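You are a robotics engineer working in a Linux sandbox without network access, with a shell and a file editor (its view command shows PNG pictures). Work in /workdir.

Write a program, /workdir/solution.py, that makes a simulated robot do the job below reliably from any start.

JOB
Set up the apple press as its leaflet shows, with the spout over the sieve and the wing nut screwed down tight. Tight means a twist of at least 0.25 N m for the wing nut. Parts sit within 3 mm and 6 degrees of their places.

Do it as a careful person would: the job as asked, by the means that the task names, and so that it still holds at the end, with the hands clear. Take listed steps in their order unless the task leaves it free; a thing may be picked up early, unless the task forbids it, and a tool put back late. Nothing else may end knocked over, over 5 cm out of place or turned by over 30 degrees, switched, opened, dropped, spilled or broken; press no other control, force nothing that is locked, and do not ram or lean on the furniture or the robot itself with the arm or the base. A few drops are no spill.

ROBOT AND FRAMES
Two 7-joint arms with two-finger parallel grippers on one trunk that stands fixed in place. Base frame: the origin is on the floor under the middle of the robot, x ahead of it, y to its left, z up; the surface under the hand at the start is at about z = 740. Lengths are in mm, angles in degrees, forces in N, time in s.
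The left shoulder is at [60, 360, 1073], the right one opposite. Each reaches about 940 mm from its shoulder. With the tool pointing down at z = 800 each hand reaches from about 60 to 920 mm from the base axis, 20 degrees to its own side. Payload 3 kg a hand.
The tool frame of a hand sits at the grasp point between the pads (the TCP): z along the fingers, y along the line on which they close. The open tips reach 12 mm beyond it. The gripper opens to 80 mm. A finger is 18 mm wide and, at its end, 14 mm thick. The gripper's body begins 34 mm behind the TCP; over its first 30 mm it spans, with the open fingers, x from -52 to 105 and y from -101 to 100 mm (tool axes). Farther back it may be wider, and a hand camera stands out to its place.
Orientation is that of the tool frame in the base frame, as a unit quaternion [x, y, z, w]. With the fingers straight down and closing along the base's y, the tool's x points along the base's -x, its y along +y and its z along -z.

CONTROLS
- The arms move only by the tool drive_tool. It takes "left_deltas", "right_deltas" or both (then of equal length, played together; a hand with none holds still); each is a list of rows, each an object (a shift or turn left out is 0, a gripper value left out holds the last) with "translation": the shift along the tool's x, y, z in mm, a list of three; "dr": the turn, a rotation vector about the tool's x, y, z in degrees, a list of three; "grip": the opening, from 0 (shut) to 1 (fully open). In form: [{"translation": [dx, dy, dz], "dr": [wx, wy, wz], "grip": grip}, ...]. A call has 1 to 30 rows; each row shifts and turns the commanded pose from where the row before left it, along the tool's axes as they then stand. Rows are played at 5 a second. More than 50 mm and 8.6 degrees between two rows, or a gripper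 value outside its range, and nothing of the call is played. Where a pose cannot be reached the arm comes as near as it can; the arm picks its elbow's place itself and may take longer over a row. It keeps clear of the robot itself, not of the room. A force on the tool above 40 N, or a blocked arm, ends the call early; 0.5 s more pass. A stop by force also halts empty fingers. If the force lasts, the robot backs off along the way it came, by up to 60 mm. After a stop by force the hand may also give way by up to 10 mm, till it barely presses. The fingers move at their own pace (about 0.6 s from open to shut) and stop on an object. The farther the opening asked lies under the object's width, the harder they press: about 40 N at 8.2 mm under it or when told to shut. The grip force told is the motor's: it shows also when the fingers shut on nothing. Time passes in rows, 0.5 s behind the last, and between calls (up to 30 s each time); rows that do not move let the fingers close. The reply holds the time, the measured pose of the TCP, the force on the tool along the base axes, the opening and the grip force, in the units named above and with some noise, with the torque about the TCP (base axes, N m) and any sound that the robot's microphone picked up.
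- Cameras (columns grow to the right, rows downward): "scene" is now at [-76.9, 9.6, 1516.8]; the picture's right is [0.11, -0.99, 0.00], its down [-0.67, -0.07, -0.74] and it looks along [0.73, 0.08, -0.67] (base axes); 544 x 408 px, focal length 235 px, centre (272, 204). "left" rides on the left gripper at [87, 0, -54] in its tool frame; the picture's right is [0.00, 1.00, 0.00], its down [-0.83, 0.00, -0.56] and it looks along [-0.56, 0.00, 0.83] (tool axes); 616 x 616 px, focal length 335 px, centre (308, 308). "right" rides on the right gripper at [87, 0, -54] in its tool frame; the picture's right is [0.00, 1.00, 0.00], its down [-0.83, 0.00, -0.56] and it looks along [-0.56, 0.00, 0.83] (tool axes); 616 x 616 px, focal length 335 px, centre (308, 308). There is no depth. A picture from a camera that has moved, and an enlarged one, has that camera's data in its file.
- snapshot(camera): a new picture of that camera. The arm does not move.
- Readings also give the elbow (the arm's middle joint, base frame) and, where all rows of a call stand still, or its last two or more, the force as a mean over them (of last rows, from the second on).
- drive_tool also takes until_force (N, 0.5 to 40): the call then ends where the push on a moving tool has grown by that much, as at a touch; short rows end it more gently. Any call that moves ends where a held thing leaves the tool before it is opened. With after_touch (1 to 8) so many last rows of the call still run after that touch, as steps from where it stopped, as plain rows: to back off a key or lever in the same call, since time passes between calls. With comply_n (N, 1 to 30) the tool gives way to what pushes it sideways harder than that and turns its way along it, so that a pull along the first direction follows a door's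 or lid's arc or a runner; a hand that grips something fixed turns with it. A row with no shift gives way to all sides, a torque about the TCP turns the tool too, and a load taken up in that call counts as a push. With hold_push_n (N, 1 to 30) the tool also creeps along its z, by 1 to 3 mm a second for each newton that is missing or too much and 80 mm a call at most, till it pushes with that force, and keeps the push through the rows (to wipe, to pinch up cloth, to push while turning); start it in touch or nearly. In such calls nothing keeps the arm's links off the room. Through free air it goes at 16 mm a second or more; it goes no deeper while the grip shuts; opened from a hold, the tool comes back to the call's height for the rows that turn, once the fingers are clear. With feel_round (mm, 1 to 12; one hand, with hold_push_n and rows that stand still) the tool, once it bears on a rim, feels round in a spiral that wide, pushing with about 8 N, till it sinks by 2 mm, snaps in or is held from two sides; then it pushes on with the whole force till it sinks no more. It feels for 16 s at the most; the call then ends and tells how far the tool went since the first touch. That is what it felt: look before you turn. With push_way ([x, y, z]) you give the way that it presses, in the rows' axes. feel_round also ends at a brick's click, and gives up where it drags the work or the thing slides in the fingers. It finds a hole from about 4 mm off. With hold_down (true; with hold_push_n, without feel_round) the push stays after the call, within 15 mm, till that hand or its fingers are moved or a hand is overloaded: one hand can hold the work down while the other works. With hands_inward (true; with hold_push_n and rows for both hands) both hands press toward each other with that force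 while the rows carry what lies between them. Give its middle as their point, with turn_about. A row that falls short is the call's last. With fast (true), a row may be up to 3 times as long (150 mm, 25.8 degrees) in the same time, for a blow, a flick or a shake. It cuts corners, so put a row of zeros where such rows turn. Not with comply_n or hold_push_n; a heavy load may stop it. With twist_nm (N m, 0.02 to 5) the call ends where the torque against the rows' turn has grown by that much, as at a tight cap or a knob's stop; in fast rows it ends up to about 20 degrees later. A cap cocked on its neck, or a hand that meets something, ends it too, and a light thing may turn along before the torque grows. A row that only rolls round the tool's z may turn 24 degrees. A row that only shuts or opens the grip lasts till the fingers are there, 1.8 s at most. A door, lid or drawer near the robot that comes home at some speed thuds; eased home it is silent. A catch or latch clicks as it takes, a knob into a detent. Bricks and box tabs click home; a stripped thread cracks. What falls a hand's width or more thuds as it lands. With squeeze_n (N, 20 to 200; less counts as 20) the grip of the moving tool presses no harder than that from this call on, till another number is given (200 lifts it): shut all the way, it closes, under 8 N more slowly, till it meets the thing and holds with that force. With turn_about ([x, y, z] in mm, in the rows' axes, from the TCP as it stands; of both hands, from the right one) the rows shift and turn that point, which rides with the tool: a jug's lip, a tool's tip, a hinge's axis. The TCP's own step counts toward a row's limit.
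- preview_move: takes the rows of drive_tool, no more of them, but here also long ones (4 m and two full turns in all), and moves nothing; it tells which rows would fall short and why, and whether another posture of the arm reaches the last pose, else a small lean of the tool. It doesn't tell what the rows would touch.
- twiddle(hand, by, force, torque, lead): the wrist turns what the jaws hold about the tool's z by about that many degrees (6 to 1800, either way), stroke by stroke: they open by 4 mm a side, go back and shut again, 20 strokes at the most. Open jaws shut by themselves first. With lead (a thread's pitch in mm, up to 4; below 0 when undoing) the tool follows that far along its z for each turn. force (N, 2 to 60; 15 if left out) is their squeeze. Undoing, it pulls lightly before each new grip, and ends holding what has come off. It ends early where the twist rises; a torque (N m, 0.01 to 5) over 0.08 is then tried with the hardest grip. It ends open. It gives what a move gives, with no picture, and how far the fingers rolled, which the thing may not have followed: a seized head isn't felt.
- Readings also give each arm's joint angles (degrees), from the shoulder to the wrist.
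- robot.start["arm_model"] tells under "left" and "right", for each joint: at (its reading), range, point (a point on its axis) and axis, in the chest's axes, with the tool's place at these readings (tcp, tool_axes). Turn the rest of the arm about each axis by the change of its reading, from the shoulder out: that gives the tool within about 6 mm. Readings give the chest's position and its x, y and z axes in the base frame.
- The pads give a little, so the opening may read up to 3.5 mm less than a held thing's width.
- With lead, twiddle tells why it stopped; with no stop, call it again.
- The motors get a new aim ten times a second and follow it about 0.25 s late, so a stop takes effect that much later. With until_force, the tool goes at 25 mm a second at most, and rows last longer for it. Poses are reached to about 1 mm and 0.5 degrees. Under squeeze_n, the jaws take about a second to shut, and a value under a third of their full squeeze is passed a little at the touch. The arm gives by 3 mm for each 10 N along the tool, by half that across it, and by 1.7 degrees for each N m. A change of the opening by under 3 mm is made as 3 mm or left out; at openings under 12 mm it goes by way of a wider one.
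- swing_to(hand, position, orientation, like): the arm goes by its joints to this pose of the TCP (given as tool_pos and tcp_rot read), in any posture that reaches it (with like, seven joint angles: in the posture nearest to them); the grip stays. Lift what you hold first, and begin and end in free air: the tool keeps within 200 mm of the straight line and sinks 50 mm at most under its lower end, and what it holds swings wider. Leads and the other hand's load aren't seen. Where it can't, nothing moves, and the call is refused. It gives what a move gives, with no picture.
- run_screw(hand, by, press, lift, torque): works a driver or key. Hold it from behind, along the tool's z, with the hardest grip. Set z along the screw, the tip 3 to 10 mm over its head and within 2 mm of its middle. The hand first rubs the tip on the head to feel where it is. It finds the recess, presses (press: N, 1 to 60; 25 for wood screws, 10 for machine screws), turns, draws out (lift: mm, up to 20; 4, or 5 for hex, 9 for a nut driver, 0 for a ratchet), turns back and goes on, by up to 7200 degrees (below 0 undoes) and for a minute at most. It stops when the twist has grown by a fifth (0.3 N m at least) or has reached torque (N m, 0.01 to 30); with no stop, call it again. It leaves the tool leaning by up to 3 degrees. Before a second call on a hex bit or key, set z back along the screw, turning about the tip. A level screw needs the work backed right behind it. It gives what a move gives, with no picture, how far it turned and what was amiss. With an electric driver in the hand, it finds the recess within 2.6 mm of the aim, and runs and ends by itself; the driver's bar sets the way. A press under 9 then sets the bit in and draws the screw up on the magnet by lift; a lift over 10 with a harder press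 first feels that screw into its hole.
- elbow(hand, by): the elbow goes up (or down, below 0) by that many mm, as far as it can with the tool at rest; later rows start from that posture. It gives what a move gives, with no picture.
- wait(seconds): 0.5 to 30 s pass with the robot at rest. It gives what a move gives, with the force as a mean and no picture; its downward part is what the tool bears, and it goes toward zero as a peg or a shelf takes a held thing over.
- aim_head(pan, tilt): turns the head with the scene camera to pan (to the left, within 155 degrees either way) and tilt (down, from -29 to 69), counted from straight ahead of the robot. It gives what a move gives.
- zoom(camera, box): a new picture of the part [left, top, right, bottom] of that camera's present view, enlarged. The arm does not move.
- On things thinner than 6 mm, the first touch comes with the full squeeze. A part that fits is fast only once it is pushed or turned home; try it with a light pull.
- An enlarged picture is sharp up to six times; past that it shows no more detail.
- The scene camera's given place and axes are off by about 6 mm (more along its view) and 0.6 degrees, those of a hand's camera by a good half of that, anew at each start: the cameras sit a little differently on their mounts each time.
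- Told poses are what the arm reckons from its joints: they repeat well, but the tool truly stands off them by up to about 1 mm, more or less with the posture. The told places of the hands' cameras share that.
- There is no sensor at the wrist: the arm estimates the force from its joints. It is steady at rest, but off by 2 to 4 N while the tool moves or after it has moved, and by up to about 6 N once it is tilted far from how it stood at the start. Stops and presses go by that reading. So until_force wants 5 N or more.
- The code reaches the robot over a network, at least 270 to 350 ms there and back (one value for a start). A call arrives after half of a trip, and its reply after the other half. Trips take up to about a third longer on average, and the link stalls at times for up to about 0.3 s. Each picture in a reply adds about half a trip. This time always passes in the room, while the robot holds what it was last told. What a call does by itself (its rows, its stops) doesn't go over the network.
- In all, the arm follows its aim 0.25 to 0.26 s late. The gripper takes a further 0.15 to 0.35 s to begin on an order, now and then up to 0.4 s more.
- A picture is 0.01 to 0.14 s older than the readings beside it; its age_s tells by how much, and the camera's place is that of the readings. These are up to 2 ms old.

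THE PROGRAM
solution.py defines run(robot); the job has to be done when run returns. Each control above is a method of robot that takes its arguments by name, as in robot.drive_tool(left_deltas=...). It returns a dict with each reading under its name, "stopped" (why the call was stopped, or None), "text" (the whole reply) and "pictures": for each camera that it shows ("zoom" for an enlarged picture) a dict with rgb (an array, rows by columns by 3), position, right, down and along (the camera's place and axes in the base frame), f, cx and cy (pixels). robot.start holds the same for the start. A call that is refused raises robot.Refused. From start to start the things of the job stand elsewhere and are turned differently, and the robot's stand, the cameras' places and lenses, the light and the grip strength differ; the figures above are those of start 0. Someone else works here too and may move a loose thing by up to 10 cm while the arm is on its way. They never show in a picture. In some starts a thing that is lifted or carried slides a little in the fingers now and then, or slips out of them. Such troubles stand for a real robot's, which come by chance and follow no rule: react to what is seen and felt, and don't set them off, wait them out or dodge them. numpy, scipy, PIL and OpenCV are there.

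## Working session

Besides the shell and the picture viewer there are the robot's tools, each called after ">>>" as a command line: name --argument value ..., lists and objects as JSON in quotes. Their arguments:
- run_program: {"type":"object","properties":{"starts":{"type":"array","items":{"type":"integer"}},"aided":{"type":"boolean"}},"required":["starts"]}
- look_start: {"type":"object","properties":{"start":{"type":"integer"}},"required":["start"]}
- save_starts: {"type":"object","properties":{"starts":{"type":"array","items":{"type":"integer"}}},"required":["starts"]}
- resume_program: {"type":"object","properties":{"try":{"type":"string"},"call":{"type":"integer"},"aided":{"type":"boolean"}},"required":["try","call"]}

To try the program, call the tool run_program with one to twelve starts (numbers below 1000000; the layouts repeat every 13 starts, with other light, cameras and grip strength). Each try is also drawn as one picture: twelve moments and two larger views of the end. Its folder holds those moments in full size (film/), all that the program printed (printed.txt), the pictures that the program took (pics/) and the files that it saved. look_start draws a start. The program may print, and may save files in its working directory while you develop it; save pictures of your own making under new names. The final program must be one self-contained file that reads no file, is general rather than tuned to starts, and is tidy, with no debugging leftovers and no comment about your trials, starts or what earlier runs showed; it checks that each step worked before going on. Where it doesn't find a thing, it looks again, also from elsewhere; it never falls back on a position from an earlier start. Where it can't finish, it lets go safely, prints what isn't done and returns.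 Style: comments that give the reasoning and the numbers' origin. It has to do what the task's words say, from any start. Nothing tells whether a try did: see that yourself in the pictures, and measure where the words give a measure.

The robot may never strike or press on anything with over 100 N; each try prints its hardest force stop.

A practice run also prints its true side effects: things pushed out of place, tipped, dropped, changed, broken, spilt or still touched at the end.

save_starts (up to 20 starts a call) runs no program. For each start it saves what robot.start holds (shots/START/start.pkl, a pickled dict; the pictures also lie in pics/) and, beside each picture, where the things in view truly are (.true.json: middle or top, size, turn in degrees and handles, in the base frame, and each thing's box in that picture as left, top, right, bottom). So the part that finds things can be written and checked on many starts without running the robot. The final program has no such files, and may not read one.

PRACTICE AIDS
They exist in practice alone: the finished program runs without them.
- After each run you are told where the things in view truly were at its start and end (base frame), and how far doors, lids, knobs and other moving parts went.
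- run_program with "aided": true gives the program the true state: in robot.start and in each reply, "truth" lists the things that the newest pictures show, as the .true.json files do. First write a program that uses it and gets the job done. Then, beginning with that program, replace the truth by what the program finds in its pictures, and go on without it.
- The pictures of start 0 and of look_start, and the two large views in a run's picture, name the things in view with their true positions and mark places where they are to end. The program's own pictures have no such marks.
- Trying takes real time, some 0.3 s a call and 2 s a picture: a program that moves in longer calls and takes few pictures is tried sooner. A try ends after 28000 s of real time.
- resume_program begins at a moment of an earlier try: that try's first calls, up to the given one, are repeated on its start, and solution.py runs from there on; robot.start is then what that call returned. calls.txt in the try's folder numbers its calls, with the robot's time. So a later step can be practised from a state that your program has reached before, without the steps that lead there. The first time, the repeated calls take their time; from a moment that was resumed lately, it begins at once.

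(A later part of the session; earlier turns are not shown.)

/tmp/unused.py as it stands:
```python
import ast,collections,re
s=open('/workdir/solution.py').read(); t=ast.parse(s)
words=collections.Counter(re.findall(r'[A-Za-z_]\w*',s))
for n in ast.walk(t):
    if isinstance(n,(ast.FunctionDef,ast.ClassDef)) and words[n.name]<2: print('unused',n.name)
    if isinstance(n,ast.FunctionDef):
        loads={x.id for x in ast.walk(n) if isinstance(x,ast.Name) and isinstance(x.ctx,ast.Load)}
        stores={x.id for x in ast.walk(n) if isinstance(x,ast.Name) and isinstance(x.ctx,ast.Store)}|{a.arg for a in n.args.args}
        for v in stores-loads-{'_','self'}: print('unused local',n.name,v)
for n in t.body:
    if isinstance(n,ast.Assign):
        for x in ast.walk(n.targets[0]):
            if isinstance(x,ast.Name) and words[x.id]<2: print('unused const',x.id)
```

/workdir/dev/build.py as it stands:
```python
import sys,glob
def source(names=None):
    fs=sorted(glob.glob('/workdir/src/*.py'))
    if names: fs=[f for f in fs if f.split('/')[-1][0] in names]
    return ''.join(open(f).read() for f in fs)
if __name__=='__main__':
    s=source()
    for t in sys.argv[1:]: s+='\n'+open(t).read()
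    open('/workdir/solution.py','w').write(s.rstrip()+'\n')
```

```bash
cd /workdir/src && sed -n 640,1045p g_job.py
```

```text
            self.find_stand(views)
            raise Trouble("the stand was not where it had been")

    def bring(self, arm, goal, step):
        """Carries the held thing over the goal, and down to where it is about to go in."""
        way = [raised(passing(step, goal), step.over), raised(passing(step, goal), step.entry), raised(goal, step.entry)]
        self.travel(arm, way[0] @ inv(arm.grip))
        self.check_grip(arm, goal, step)
        self.check_stand(arm)
        if arm.drive(way @ inv(arm.grip), until_force=TOUCH):
            raise Trouble(f"a {step.kind.name} met something on its way down")

    def insert(self, arm, goal, step):
        """Lowers the held thing to where the hand can let it go.  If it catches, it is tried 1 and 2 mm to each side."""
        for aside in np.vstack([(0, 0), arc(1.0, count=4), arc(2.0, 22, 382, 8)]):
            self.check_grip(arm, goal, step)
            tool = shift(*aside) @ goal @ inv(arm.grip)
            arm.drive([raised(tool, step.entry)], rest=1)
            before, height = np.inf, step.entry
            while height < before - 20:  # what was stopped after a good way has only rubbed
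                arm.drive([raised(tool, step.drop or -2.5)], until_force=TOUCH)
                before, height = height, (arm.pose - tool)[2, 3]
                if height < step.drop + 1.5:
                    return
            arm.drive([raised(arm.pose, step.entry - height)], speed=10, rest=1)
        raise Trouble(f"a {step.kind.name} would not go in")

    def put(self, move, step):
        """Takes a part to its place and checks it there.  The opening pads may flick a light part aside by 2 mm.
        Where nothing guides it, it is set anew if it is 1.3 off: the measuring and the nut's twist add up to 1 each."""
        arm, thing, goal = move.arm, move.thing, raised(move.goal, -step.drop)
        self.take(move)
        self.bring(arm, goal, step)
        for may_set_anew in (True, True, False) if thing.kind in (BOARD, BLOCK) else (False,):
            self.insert(arm, goal, step)
            if step.kind is NUT:  # it is held from the side, with one finger under its wing
                self.let_go(arm, goal, 0, BACK_OFF)
            else:
                self.let_go(arm, goal, step.over - step.drop)
            pose = self.measured(thing, [self.look(arm)])
            if pose is None or not (may_set_anew and 0.43 < self.misfit(arm, pose, step) < 1.3):
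                break
            self.close_on(move._replace(source=pose))
            self.lift(arm, step.entry)
        if not self.accept(arm, thing, pose):
            raise Trouble(f"a {step.kind.name} does not seem to be in its place")

    @staticmethod
    def let_go(arm, pose, lift, back=0.0):
        """Opens the fingers, and leaves the thing at this pose: along the fingers, then upward."""
        arm.held.pose, arm.held, back = pose, None, back or arm.grasp.back
        arm.drive([], opening=min(max(opening_for(arm.grasp), arm.opening + 6), FULL_OPENING), rest=2)
        if arm.drive([backed(arm.pose, back, height) for height in (0, lift)], until_force=2 * TOUCH):
            raise Trouble("the fingers caught on something")

    def lay_down(self, arm, pose):
        """Sets the held thing on the table, with the hand as planned: one that has slid settles as it is let go."""
        thing, tool = arm.held, pose @ arm.grasp.pose
        self.travel(arm, raised(tool, HOVER))
        self.measure_grip(arm)
        planned, held = (apply(T, thing.kind.shape.skin)[:, 2].min() for T in (pose, tool @ arm.grip))
        arm.drive([raised(tool, planned - held - 2.5)], until_force=TOUCH)
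        if by_its_ends(thing, arm.grasp) and tilt_of(pose) < BAG_TILT + 5:
            pose = self.stand_up(arm)
            self.let_go(arm, pose, LOOK_HEIGHT)
        else:
            self.let_go(arm, arm.pose @ arm.grip, LOOK_HEIGHT)
        self.see_resting(arm, thing, pose, 10)

    @staticmethod
    def stand_up(arm):
        """A bag that stands on the edge of its bottom would fall back, as it balances at a tilt of about 33 degrees.
        The fingers open, and the upper one draws it on round that edge.  Returns the pose that the bag is left in."""
        bag = Thing(BAG, arm.pose @ arm.grip)
        arm.drive([], opening=FULL_OPENING, rest=2)
        edge = shift(*bag.points[bag.points[:, 2].argmin()])
        tip = max(apply(arm.pose, [(0, side * FULL_OPENING / 2, 12) for side in (1, -1)]), key=lambda point: point[2])
        axis = unit(np.cross(bag.pose[:3, 2], EZ))
        turns = [edge @ turn(angle * axis) @ inv(edge) for angle in np.linspace(0, tilt_of(bag.pose), 9)]
        # The fingertip rises a little off its circle, so that it never wedges the bag against the table.
        arm.drive([shift(*apply(T, tip) - tip + 0.6 * k * EZ) @ arm.pose for k, T in enumerate(turns)], until_force=2 * TOUCH)
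        upright = turns[-1] @ bag.pose
        return raised(upright, TABLE_Z - upright[2, 3])

    def drag(self, move):
        arm, thing, tool = move.arm, move.thing, self.approach(move)
        pull = shift(*(move.goal - move.source)[:3, 3])
        if move.grasp.beside:
            arm.drive([tool, pull @ tool], until_force=2 * TOUCH)
        elif arm.drive([raised(tool, -14)], until_force=TOUCH):
            arm.drive([pull @ arm.pose], 8, 3, hold_push_n=6, push_way=(-arm.pose[2, :3]).tolist())
        else:
            raise Trouble(f"the fingers did not meet a {thing.kind.name}")
        thing.pose = move.goal
        arm.drive([raised(arm.pose, self.lift_for(thing))], speed=20, rest=1)

    def see_resting(self, arm, thing, pose, within):
        """Finds a thing that was just left on the table at about this pose."""
        thing.pose, share = locate(thing.kind, pose, [self.look(arm)], within, 2 * within, self.near(pose, thing))
        if share < 0.6 or lean_of(thing.kind, pose) > 5:
            self.search(thing)

    @staticmethod
    def misfit(arm, pose, step):
        """How far a part is from its place, as a share of the 3 mm and 6 degrees that the task allows."""
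        miss, middle = inv(arm.stand @ step.place) @ pose, step.kind.shape.middle
        if step.kind is NUT:  # it may be anywhere on its way down the thread
            miss = raised(miss, np.clip(-miss[2, 3], 0, step.place[2, 3] - NUT_SEAT))
        turned = wrap(yaw_of(miss), step.kind.period) if step.kind not in (BEAKER, SIEVE, CAGE, PLATE, NUT) else 0
        return max(norm(apply(miss, middle) - middle) / 3, abs(turned) / 6, tilt_of(miss) / 6)

    def in_place(self, arm, pose, step):
        """A little is left for the error of measuring.  A bag, and the cage that it has sunk into, are trued up afterwards."""
        trued = step.kind is BAG or step.kind is CAGE and any(thing.kind is BAG for thing in self.built)
        return pose is not None and self.misfit(arm, pose, step) < (4 if trued else 0.87)

    def measured(self, thing, views):
        """The pose of a part on the press, or None if it isn't seen.  A block that has slid lengthwise still fits
        on its long edges, and a bag that has turned by a stitch on its seam, so these are tried, too."""
        others = self.near(thing.pose, thing)

        def fitted(T):
            return fit(thing.kind.shape, T, views, (2, 2, 0.7, 1, 1, 3), others)

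        expected, best = fitted(thing.pose), fitted(locate(thing.kind, thing.pose, views, 14, 12, others)[0])
        pose, share = best if best[1] > expected[1] + 0.05 else expected
        if thing.kind is BAG:
            pose, share = max((fitted(pose @ turn(k * STITCH * EZ)) for k in (0, -1, 1)), key=lambda entry: entry[1])
        return pose if share > SEEN else None

    def accept(self, arm, thing, pose):
        """Counts the next step as done if the part, seen at this pose, is in its place."""
        step = STEPS[len(self.built)]
        if thing.kind is not step.kind or not self.in_place(arm, pose, step):
            return False
        self.built.append(thing)
        self.mishaps.clear()
        for hand in self.arms:
            hand.margin = ARM_MARGIN
        self.checks = 4 if thing.kind in (PAN, BAG) else 0
        return True

    def true_pan(self):
        """The pan may creep round between the pads, and from above a finger may hide its spout.  Measures it from
        several sides, and turns it by its rim if the spout is off by more than a third of what is allowed."""
        pan = self.built[-1]
        self.checks -= 1
        arm, views = self.look_around(pan.middle, pan.points)
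        place, others = arm.stand @ STEPS[len(self.built) - 1].place, self.near(pan.pose, pan)
        pose = scan(PAN.shape, spun(PAN, place, np.outer(span(21, 1.5), EZ)), np.zeros((1, 3)), views, 1.0, others)
        pose, share = fit(PAN.shape, pose, views, (2, 2, 0.7, 1, 1, 3), others)
        if share < SEEN:
            raise Trouble("the pan is not seen in its place")
        pan.pose, miss = pose, wrap(yaw_of(place) - yaw_of(pose))
        holds = self.best_few(m for hand in self.arms for m in self.departures(hand, pan)) if abs(miss) > 2 else []
        if holds and self.checks:
            self.move, hub = holds[0], shift(*pose[:3, 3])
            arm, twist = self.move.arm, hub @ turn(miss * EZ) @ inv(hub)
            self.close_on(self.move, look=False)
            arm.drive([twist @ arm.pose], spin=1.5, rest=2, until_force=2 * TOUCH)
            self.let_go(arm, twist @ pose, self.lift_for(pan))
        else:
            self.checks = 0
            if abs(miss) > 5:
                self.built.pop()  # it has to come off again

    def true_bags(self):
        """A bag may be kicked aside as it lands, and in the cage no finger fits beside it.  Measures the cage and the
        bags, and moves the worst of them if it is off its place by more than 0.62 of what is allowed."""
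        steps = {thing: step for thing, step in zip(self.built, STEPS) if thing.kind in (CAGE, BAG)}
        cage, *bags = steps
        self.checks -= 1
        arm, views = self.look_around(cage.middle, cage.points)
        for thing in steps:
            pose = self.measured(thing, views)
            if pose is None:
                raise Trouble(f"a {thing.kind.name} is not seen in its place")
            thing.pose = pose
        misfits = {thing: self.misfit(arm, thing.pose, step) for thing, step in steps.items()}
        worst = max(steps, key=misfits.get)
        miss = (apply(arm.stand @ steps[worst].place, worst.kind.shape.middle) - worst.middle) * (1, 1, 0)
        self.move = self.plan_truing(worst, cage, miss) if self.checks and misfits[worst] > 0.62 else None
        if not self.move:
            self.checks = 0
            if misfits[worst] > 0.95 and len(bags) == 1:
                self.built.pop()  # the bag has to come out again
            elif misfits[worst] > 0.95:
                self.flaws.append(f"a {worst.kind.name} is off its place, and no finger can move it")
        elif self.move.thing is cage:
            self.slide_cage(self.move, None if worst is cage else unit(miss))
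        else:
            self.drag(self.move)

    def slide_cage(self, move, way):
        """Takes the cage by its wall, slides it this way against a bag by all its play, and brings it to the middle."""
        arm, cage = move.arm, move.thing
        self.close_on(move, look=False)
        centred = shift(*(arm.stand - cage.pose)[:2, 3]) @ cage.pose
        tool = centred @ move.grasp.pose
        if way is not None:
            arm.drive([shift(*3.8 * way) @ tool], speed=2, rest=2)  # the cage has 2.8 of play, and the arm stays 1 short
        arm.creep_to(tool)
        self.let_go(arm, centred, self.lift_for(cage))

    def advance(self):
        """Does the next move."""
        self.move = None
        for arm in self.arms:
            if arm.drift > 60:
                self.travel(arm, arm.home)
        unchecked = self.built[-1].kind if self.built and self.checks else None
        if unchecked is PAN:
            self.true_pan()
        elif unchecked is BAG:
            self.true_bags()
        elif len(self.built) == len(STEPS):
            self.screw()
        else:
            self.work_on(STEPS[len(self.built)])

    def work_on(self, step):
        """Puts the step's part in its place, or else shifts a part so that this can be done."""
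        move, final = self.plan(step)
        self.move, arm, thing = move, move.arm, move.thing
        if not move.grasp.width:
            self.drag(move)
            self.see_resting(arm, thing, move.goal, 25)
        elif not final:
            self.take(move)
            self.lay_down(arm, move.goal)
        else:
            self.put(move, step)

    def empty_hand(self, arm):
        thing = arm.held
        thing.pose = arm.pose @ arm.grip
        if not arm.holding:
            arm.held = None
            return
        under_tip = TABLE_Z + TIP_Z - thing.points[:, 2].min()
        if self.over_stand(thing) and under_tip > 0:
            self.lift(arm, under_tip + 10)
        move = self.plan_landing(Move(0.0, arm, thing, arm.grasp, arm.pose @ inv(arm.grasp.pose), None))
        free = move and self.route(arm, raised(move.goal @ arm.grasp.pose, HOVER))
        self.lay_down(arm, move.goal if free else self.move.source)

    def recover(self):
        """After a trouble: empties the hands and looks at everything again, first at the part that was handled."""
        for arm in self.arms:
            if arm.held:
                self.empty_hand(arm)
        handled = [thing for thing in self.loose() if self.move and thing is self.move.thing]
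        for thing in handled:
            self.accept(self.search(thing), thing, thing.pose)
        views = self.overview()
        if not self.still_there(self.stand, views):
            self.find_stand(views)
        for thing in self.loose():
            if thing not in handled and (thing.pose is None or not self.still_there(thing, views)):
                self.accept(self.search(thing), thing, thing.pose)
        self.inspect()
        self.clutter = clutter(views, self.top, self.known())

    def follow_stand(self, push):
        """Where the stand has been pushed, what is built on it has gone along."""
        for thing in [self.stand] + self.built:
            thing.pose = push @ thing.pose
        for arm in self.arms:
            arm.stand = push @ arm.stand

    def find_stand(self, views):
        """What is built on the stand hides much of it, so each guess is judged with that in place."""
        last = self.stand.pose
        for guess in likely_places(STAND, views, self.top, [], 3):
            pose = locate(STAND, guess, best_views(STAND, guess, views, ())[:1] or views, 18, 180)[0]
            self.follow_stand(pose @ inv(self.stand.pose))
            if self.still_there(self.stand, views):
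                return
        self.follow_stand(last @ inv(self.stand.pose))

    def inspect(self):
        """Looks whether the stand and the parts that lie open on it are still in their places.  A part that is found
        elsewhere counts as loose again, and so do those of the later steps."""
        arm, views = self.look_around(self.stand.pose[:3, 3], np.vstack([t.points for t in [self.stand] + self.built]))
        pose, share = locate(STAND, arm.stand, views, 14, 8, self.near(arm.stand, self.stand))
        if share > SEEN and norm(difference(pose, arm.stand)) > 1.5:  # less is the error of measuring
            self.follow_stand(pose @ inv(arm.stand))
        for k, (thing, step) in enumerate(zip(self.built, STEPS)):
            later = [t.kind for t in self.built[k + 1:]]
            if NUT in later or later.count(BAG) == 2:  # nothing comes out from under these
                continue
            place = thing.pose
            shown, whole = (edge_count(thing.kind.shape, place, views, hiding) for hiding in (self.near(place, thing), ()))
            if shown > 0.5 * whole and not self.in_place(arm, self.measured(thing, views), step):
                try:
                    if not self.in_place(self.search(thing), thing.pose, step):
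                        del self.built[k:]
                        return
                except Trouble:
                    self.flaws.append(f"a {thing.kind.name} can't be made out on the press, though it is nowhere else")
                thing.pose = place

    def see_nut(self, arm, nut):
        """Finds the nut on the spindle under the hand.  Returns its height over the seat."""
        seated = flat_pose(*apply(arm.stand, NUT_SEAT * EZ), yaw_of(arm.pose @ DOWN))
        views, others = [self.look(arm)], self.near(seated, nut)
        shifts = grid(span(1, 1), span(1, 1), np.arange(12))
        pose = scan(NUT.shape, spun(NUT, seated, np.outer(span(90, 3), EZ)), shifts, views, 1.0, others)
        pose, share = fit(NUT.shape, pose, views, (0.7, 0.7, 1, 0.01, 0.01, 5), others)
        if share < SEEN:
            raise Trouble("the nut is not seen on the spindle")
        nut.pose = pose
        return (pose - seated)[2, 3]

    def screw(self):
        """Runs the nut down with the half-open fingers as a spanner on its wings."""
        nut, tight = self.built[-1], False
        # Over the seat, the wings' tops come down from 50 to 40.  The fingertips are 12 under the TCP, the body 34 over it.
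        above, astride = 72, 31

        def tool_at(arm, height, yaw):
            return flat_pose(*apply(arm.stand, (NUT_SEAT + height) * EZ), yaw) @ DOWN

        options = [(arm.chain.postures(tool_at(arm, above, yaw)[None])[1][0], arm, yaw)
                   for arm in self.arms for yaw in yaw_of(nut.pose) + np.array([0, 180])]
        _, arm, yaw = min(options, key=lambda option: option[0])
        self.travel(arm, tool_at(arm, above, yaw), 42)
        for _ in range(20):  # 10 mm at a pitch of 1.75 make twelve half turns
            if arm.free_roll[1] > 180:
                arm.roll(-180)
            height = self.see_nut(arm, nut)
            if tight and height > 3:
                raise Trouble("the nut binds above its seat")
            if tight:
                self.tight = True
                return
            yaw = yaw_of(arm.pose @ DOWN)
            if abs(wrap(yaw_of(nut.pose) - yaw, 180)) > 15:
                yaw += wrap(yaw_of(nut.pose) - yaw, 180)
                arm.drive([tool_at(arm, above, yaw)])
            if arm.drive([tool_at(arm, astride, yaw)], until_force=TOUCH):
                raise Trouble("the fingers met the nut's wings")
            tight = arm.roll(arm.free_roll[0], 8, twist_nm=0.42) and self.feels_tight(arm)
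            arm.roll(-45)  # back to the middle between the wings
            arm.drive([raised(arm.pose, above - astride)])
        raise Trouble("the nut does not get tight")

    @staticmethod
    def feels_tight(arm):
        """Turns on by small steps until the twist is plain at rest.  Its reading wanders by 0.2 N m."""
        for _ in range(8):
            arm.roll(2, rest=1)
            if arm.reading("ft_torque")[2] > 0.55:
                return True
        return False

    def assemble(self):
        """Moves on until the nut is tight.  Gives up when the same trouble comes a fifth time at one step."""
        troubles, shaken = Counter(), any(thing.pose is None for thing in self.things)
        for _ in range(6 * len(STEPS)):
            try:
                if shaken:
                    self.recover()
                shaken = False
                self.advance()
            except Trouble as trouble:
                shaken = True
                troubles[len(self.built), str(trouble)] += 1
                if max(troubles.values()) == 5:
                    raise
                print(f"Looking again: {trouble}.")
                if self.move:
                    self.mishaps[self.move.arm, id(self.move.grasp)] += 1
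            if self.tight:
                return
        raise Trouble("too many moves were needed")

    def withdraw(self):
        """Leaves the hands empty and clear.  What is still held is lowered until it rests, and let go there."""
        for arm in sorted(self.arms, key=lambda a: not a.held):
            try:
                if arm.held and arm.holding:
                    arm.drive([raised(arm.pose, TABLE_Z - arm.pose[2, 3])], until_force=TOUCH)
                    self.let_go(arm, arm.pose @ arm.grip, LOOK_HEIGHT)
                arm.held = None
                self.follow_route(arm, arm.home)
            except Trouble as trouble:
                print(f"While withdrawing: {trouble}.")


def run(robot):
    job = Job(robot)
    try:
        job.survey()
        job.assemble()
        print("The press is set up and the nut is tight" + "".join(f"; but {flaw}" for flaw in job.flaws) + ".")
    except Trouble as trouble:
        undone = [f"placing a {step.kind.name}" for step in STEPS[len(job.built):]] + ["tightening the nut"]
        print(f"Giving up: {trouble}. Not done: {', '.join(undone)}.")
    job.withdraw()
```

```bash
cd /workdir && python3 dev/build.py && python3 /tmp/unused.py; awk 'length>130' solution.py | wc -l; wc -l solution.py; cp solution.py dev/keep/cand_075.py; cat dev/endchk.py; head -30 /tmp/e72.txt
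```

```text
unused run
0
2385 solution.py
# end poses as reported: stand(x,y,yaw); then kind x y z yaw
import numpy as np,sys,re
PL={'k':[(0,-102.8,783)],'s':[(0,-102.8,803)],'p':[(0,-11.5,831)],'c':[(0,0,863)],'g':[(0,27.4,859),(0,-27.4,859)],'d':[(0,27.4,911),(0,-27.4,911)],'b':[(0,23,957),(0,-23,957),(23,0,937),(-23,0,937)],'l':[(0,0,977)],'n':[(0,0,1007)]}
for line in open(sys.argv[1]):
    name,rest=line.split(':'); items=rest.split(';'); sx,sy,syaw=map(float,items[0].split())
    P=[(i.split()[0],*map(float,i.split()[1:])) for i in items[1:]]
    a=np.radians(syaw); R=np.array([[np.cos(a),-np.sin(a)],[np.sin(a),np.cos(a)]])
    ax=(np.array([sx,sy])+R@(0,30)+np.array([p[1:3] for p in P if p[0]=='n'][0]))/2; out={}
    for k,x,y,z,yaw in P:
        p=np.r_[(np.array([x,y])-ax)@R,z]; e=np.linalg.norm(np.array(PL[k])-p,axis=1); j=e.argmin()
        out[k+str(j)]=(e[j],(yaw-syaw+45)%90-45 if k in 'gdb' else (yaw-syaw+180)%360-180 if k=='p' else 0)
    w=sorted(out,key=lambda k:-out[k][0])[:3]; y=max(out,key=lambda k:abs(out[k][1]))
    print(name,len(out),'parts; worst mm',*[f'{k} {out[k][0]:.1f}' for k in w],'| worst deg',y,out[y][1])
1012:666 90 -90;k 593 89 783 0;s 592 89 803 0;p 684 89 831 -91;c 696 89 863 0;g 723 88 859 -90;d 724 88 911 -90;g 668 90 859 89;d 668 88 911 90;b 718 90 957 -91;b 696 66 937 0;b 672 90 957 90;b 697 111 937 180;l 695 89 977 0;n 696 89 1007 0
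1013:640 -30 94;k 714 -24 783 0;s 714 -23 803 0;p 622 -31 831 94;c 611 -32 863 0;g 584 -34 859 93;d 638 -30 911 -85;g 638 -29 859 -84;d 584 -35 911 94;b 609 -9 937 5;b 634 -30 957 95;b 589 -35 957 -85;b 613 -55 937 -176;l 610 -33 977 0;n 611 -32 1007 0
1014:657 27 -89;k 585 26 783 0;s 585 26 803 0;p 676 28 831 -88;c 688 28 863 0;g 661 27 859 91;d 660 27 911 92;g 715 30 859 -89;d 715 29 911 -89;b 689 5 937 2;b 710 28 957 91;b 687 51 937 -178;b 665 27 957 92;l 688 27 977 0;n 687 27 1007 0
1015:580 90 -96;k 508 98 783 0;s 508 98 803 0;p 598 87 831 -96;c 610 87 863 0;g 583 90 859 84;d 582 90 911 84;g 637 85 859 -96;d 638 84 911 -96;b 587 89 957 -97;b 614 110 937 174;b 608 63 937 172;b 634 84 957 83;l 611 87 977 0;n 610 87 1007 0
1016:594 8 -92;k 521 10 783 0;s 521 10 803 0;p 612 7 831 -92;c 624 7 863 0;g 596 8 859 89;d 596 7 911 88;g 652 6 859 -90;d 651 6 911 -91;b 601 8 957 -91;b 624 -16 937 179;b 647 6 957 89;b 624 30 937 179;l 624 7 977 0;n 624 7 1007 0
1017:625 120 90;k 699 120 783 0;s 698 120 803 0;p 607 119 831 91;c 597 119 863 0;g 623 121 859 -89;d 623 120 911 -89;g 568 118 859 89;d 569 120 911 90;b 596 96 937 -179;b 619 119 957 -89;b 596 144 937 0;b 573 120 957 91;l 595 119 977 0;n 595 120 1007 0
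1018:655 90 -90;k 582 90 783 0;s 582 90 803 0;p 674 90 831 -90;c 685 90 863 0;g 657 90 859 90;d 657 89 911 90;g 714 90 859 -91;d 713 89 911 -90;b 708 89 957 89;b 662 89 957 -91;b 686 67 937 179;b 686 112 937 -1;l 685 89 977 0;n 685 90 1007 0
1019:648 49 -105;k 578 69 783 0;s 578 69 803 0;p 667 46 831 -111;c 677 41 863 0;g 651 49 859 75;d 704 35 911 -105;g 703 33 859 -106;d 650 47 911 75;b 655 47 957 -105;b 684 64 937 166;b 672 19 937 165;b 699 35 957 -105;l 677 40 977 0;n 677 41 1007 0
1020:595 104 -88;k 523 102 783 0;s 523 102 803 0;p 614 106 831 -88;c 625 106 863 0;g 598 104 859 91;d 598 104 911 91;g 653 107 859 -88;d 653 105 911 -89;b 603 104 957 91;b 626 128 937 2;b 649 105 957 -89;b 626 82 937 -178;l 626 105 977 0;n 625 105 1007 0
1021:606 54 -91;k 533 55 783 0;s 534 55 803 0;p 624 54 831 -92;c 636 54 863 0;g 663 53 859 -91;d 608 54 911 89;g 609 54 859 89;d 663 52 911 -91;b 613 55 957 89;b 659 54 957 89;b 637 76 937 179;b 635 30 937 -1;l 636 53 977 0;n 636 53 1007 0
1022:619 42 -91;k 547 43 783 0;s 547 42 803 0;p 637 42 831 -91;c 650 40 863 0;g 622 41 859 88;d 622 41 911 88;g 675 40 859 -92;d 677 41 911 -92;b 672 40 957 88;b 626 42 957 88;b 651 64 937 178;l 649 41 977 0;n 649 41 1007 0
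1023:594 63 -96;k 522 71 783 0;s 522 71 803 0;p 612 61 831 -95;c 625 60 863 0;g 597 62 859 83;d 598 62 911 84;g 652 57 859 -96;d 652 56 911 -96;b 628 83 937 -6;b 648 57 957 -97;b 602 62 957 -96;b 622 37 937 -6;l 625 59 977 0;n 624 60 1007 0
```

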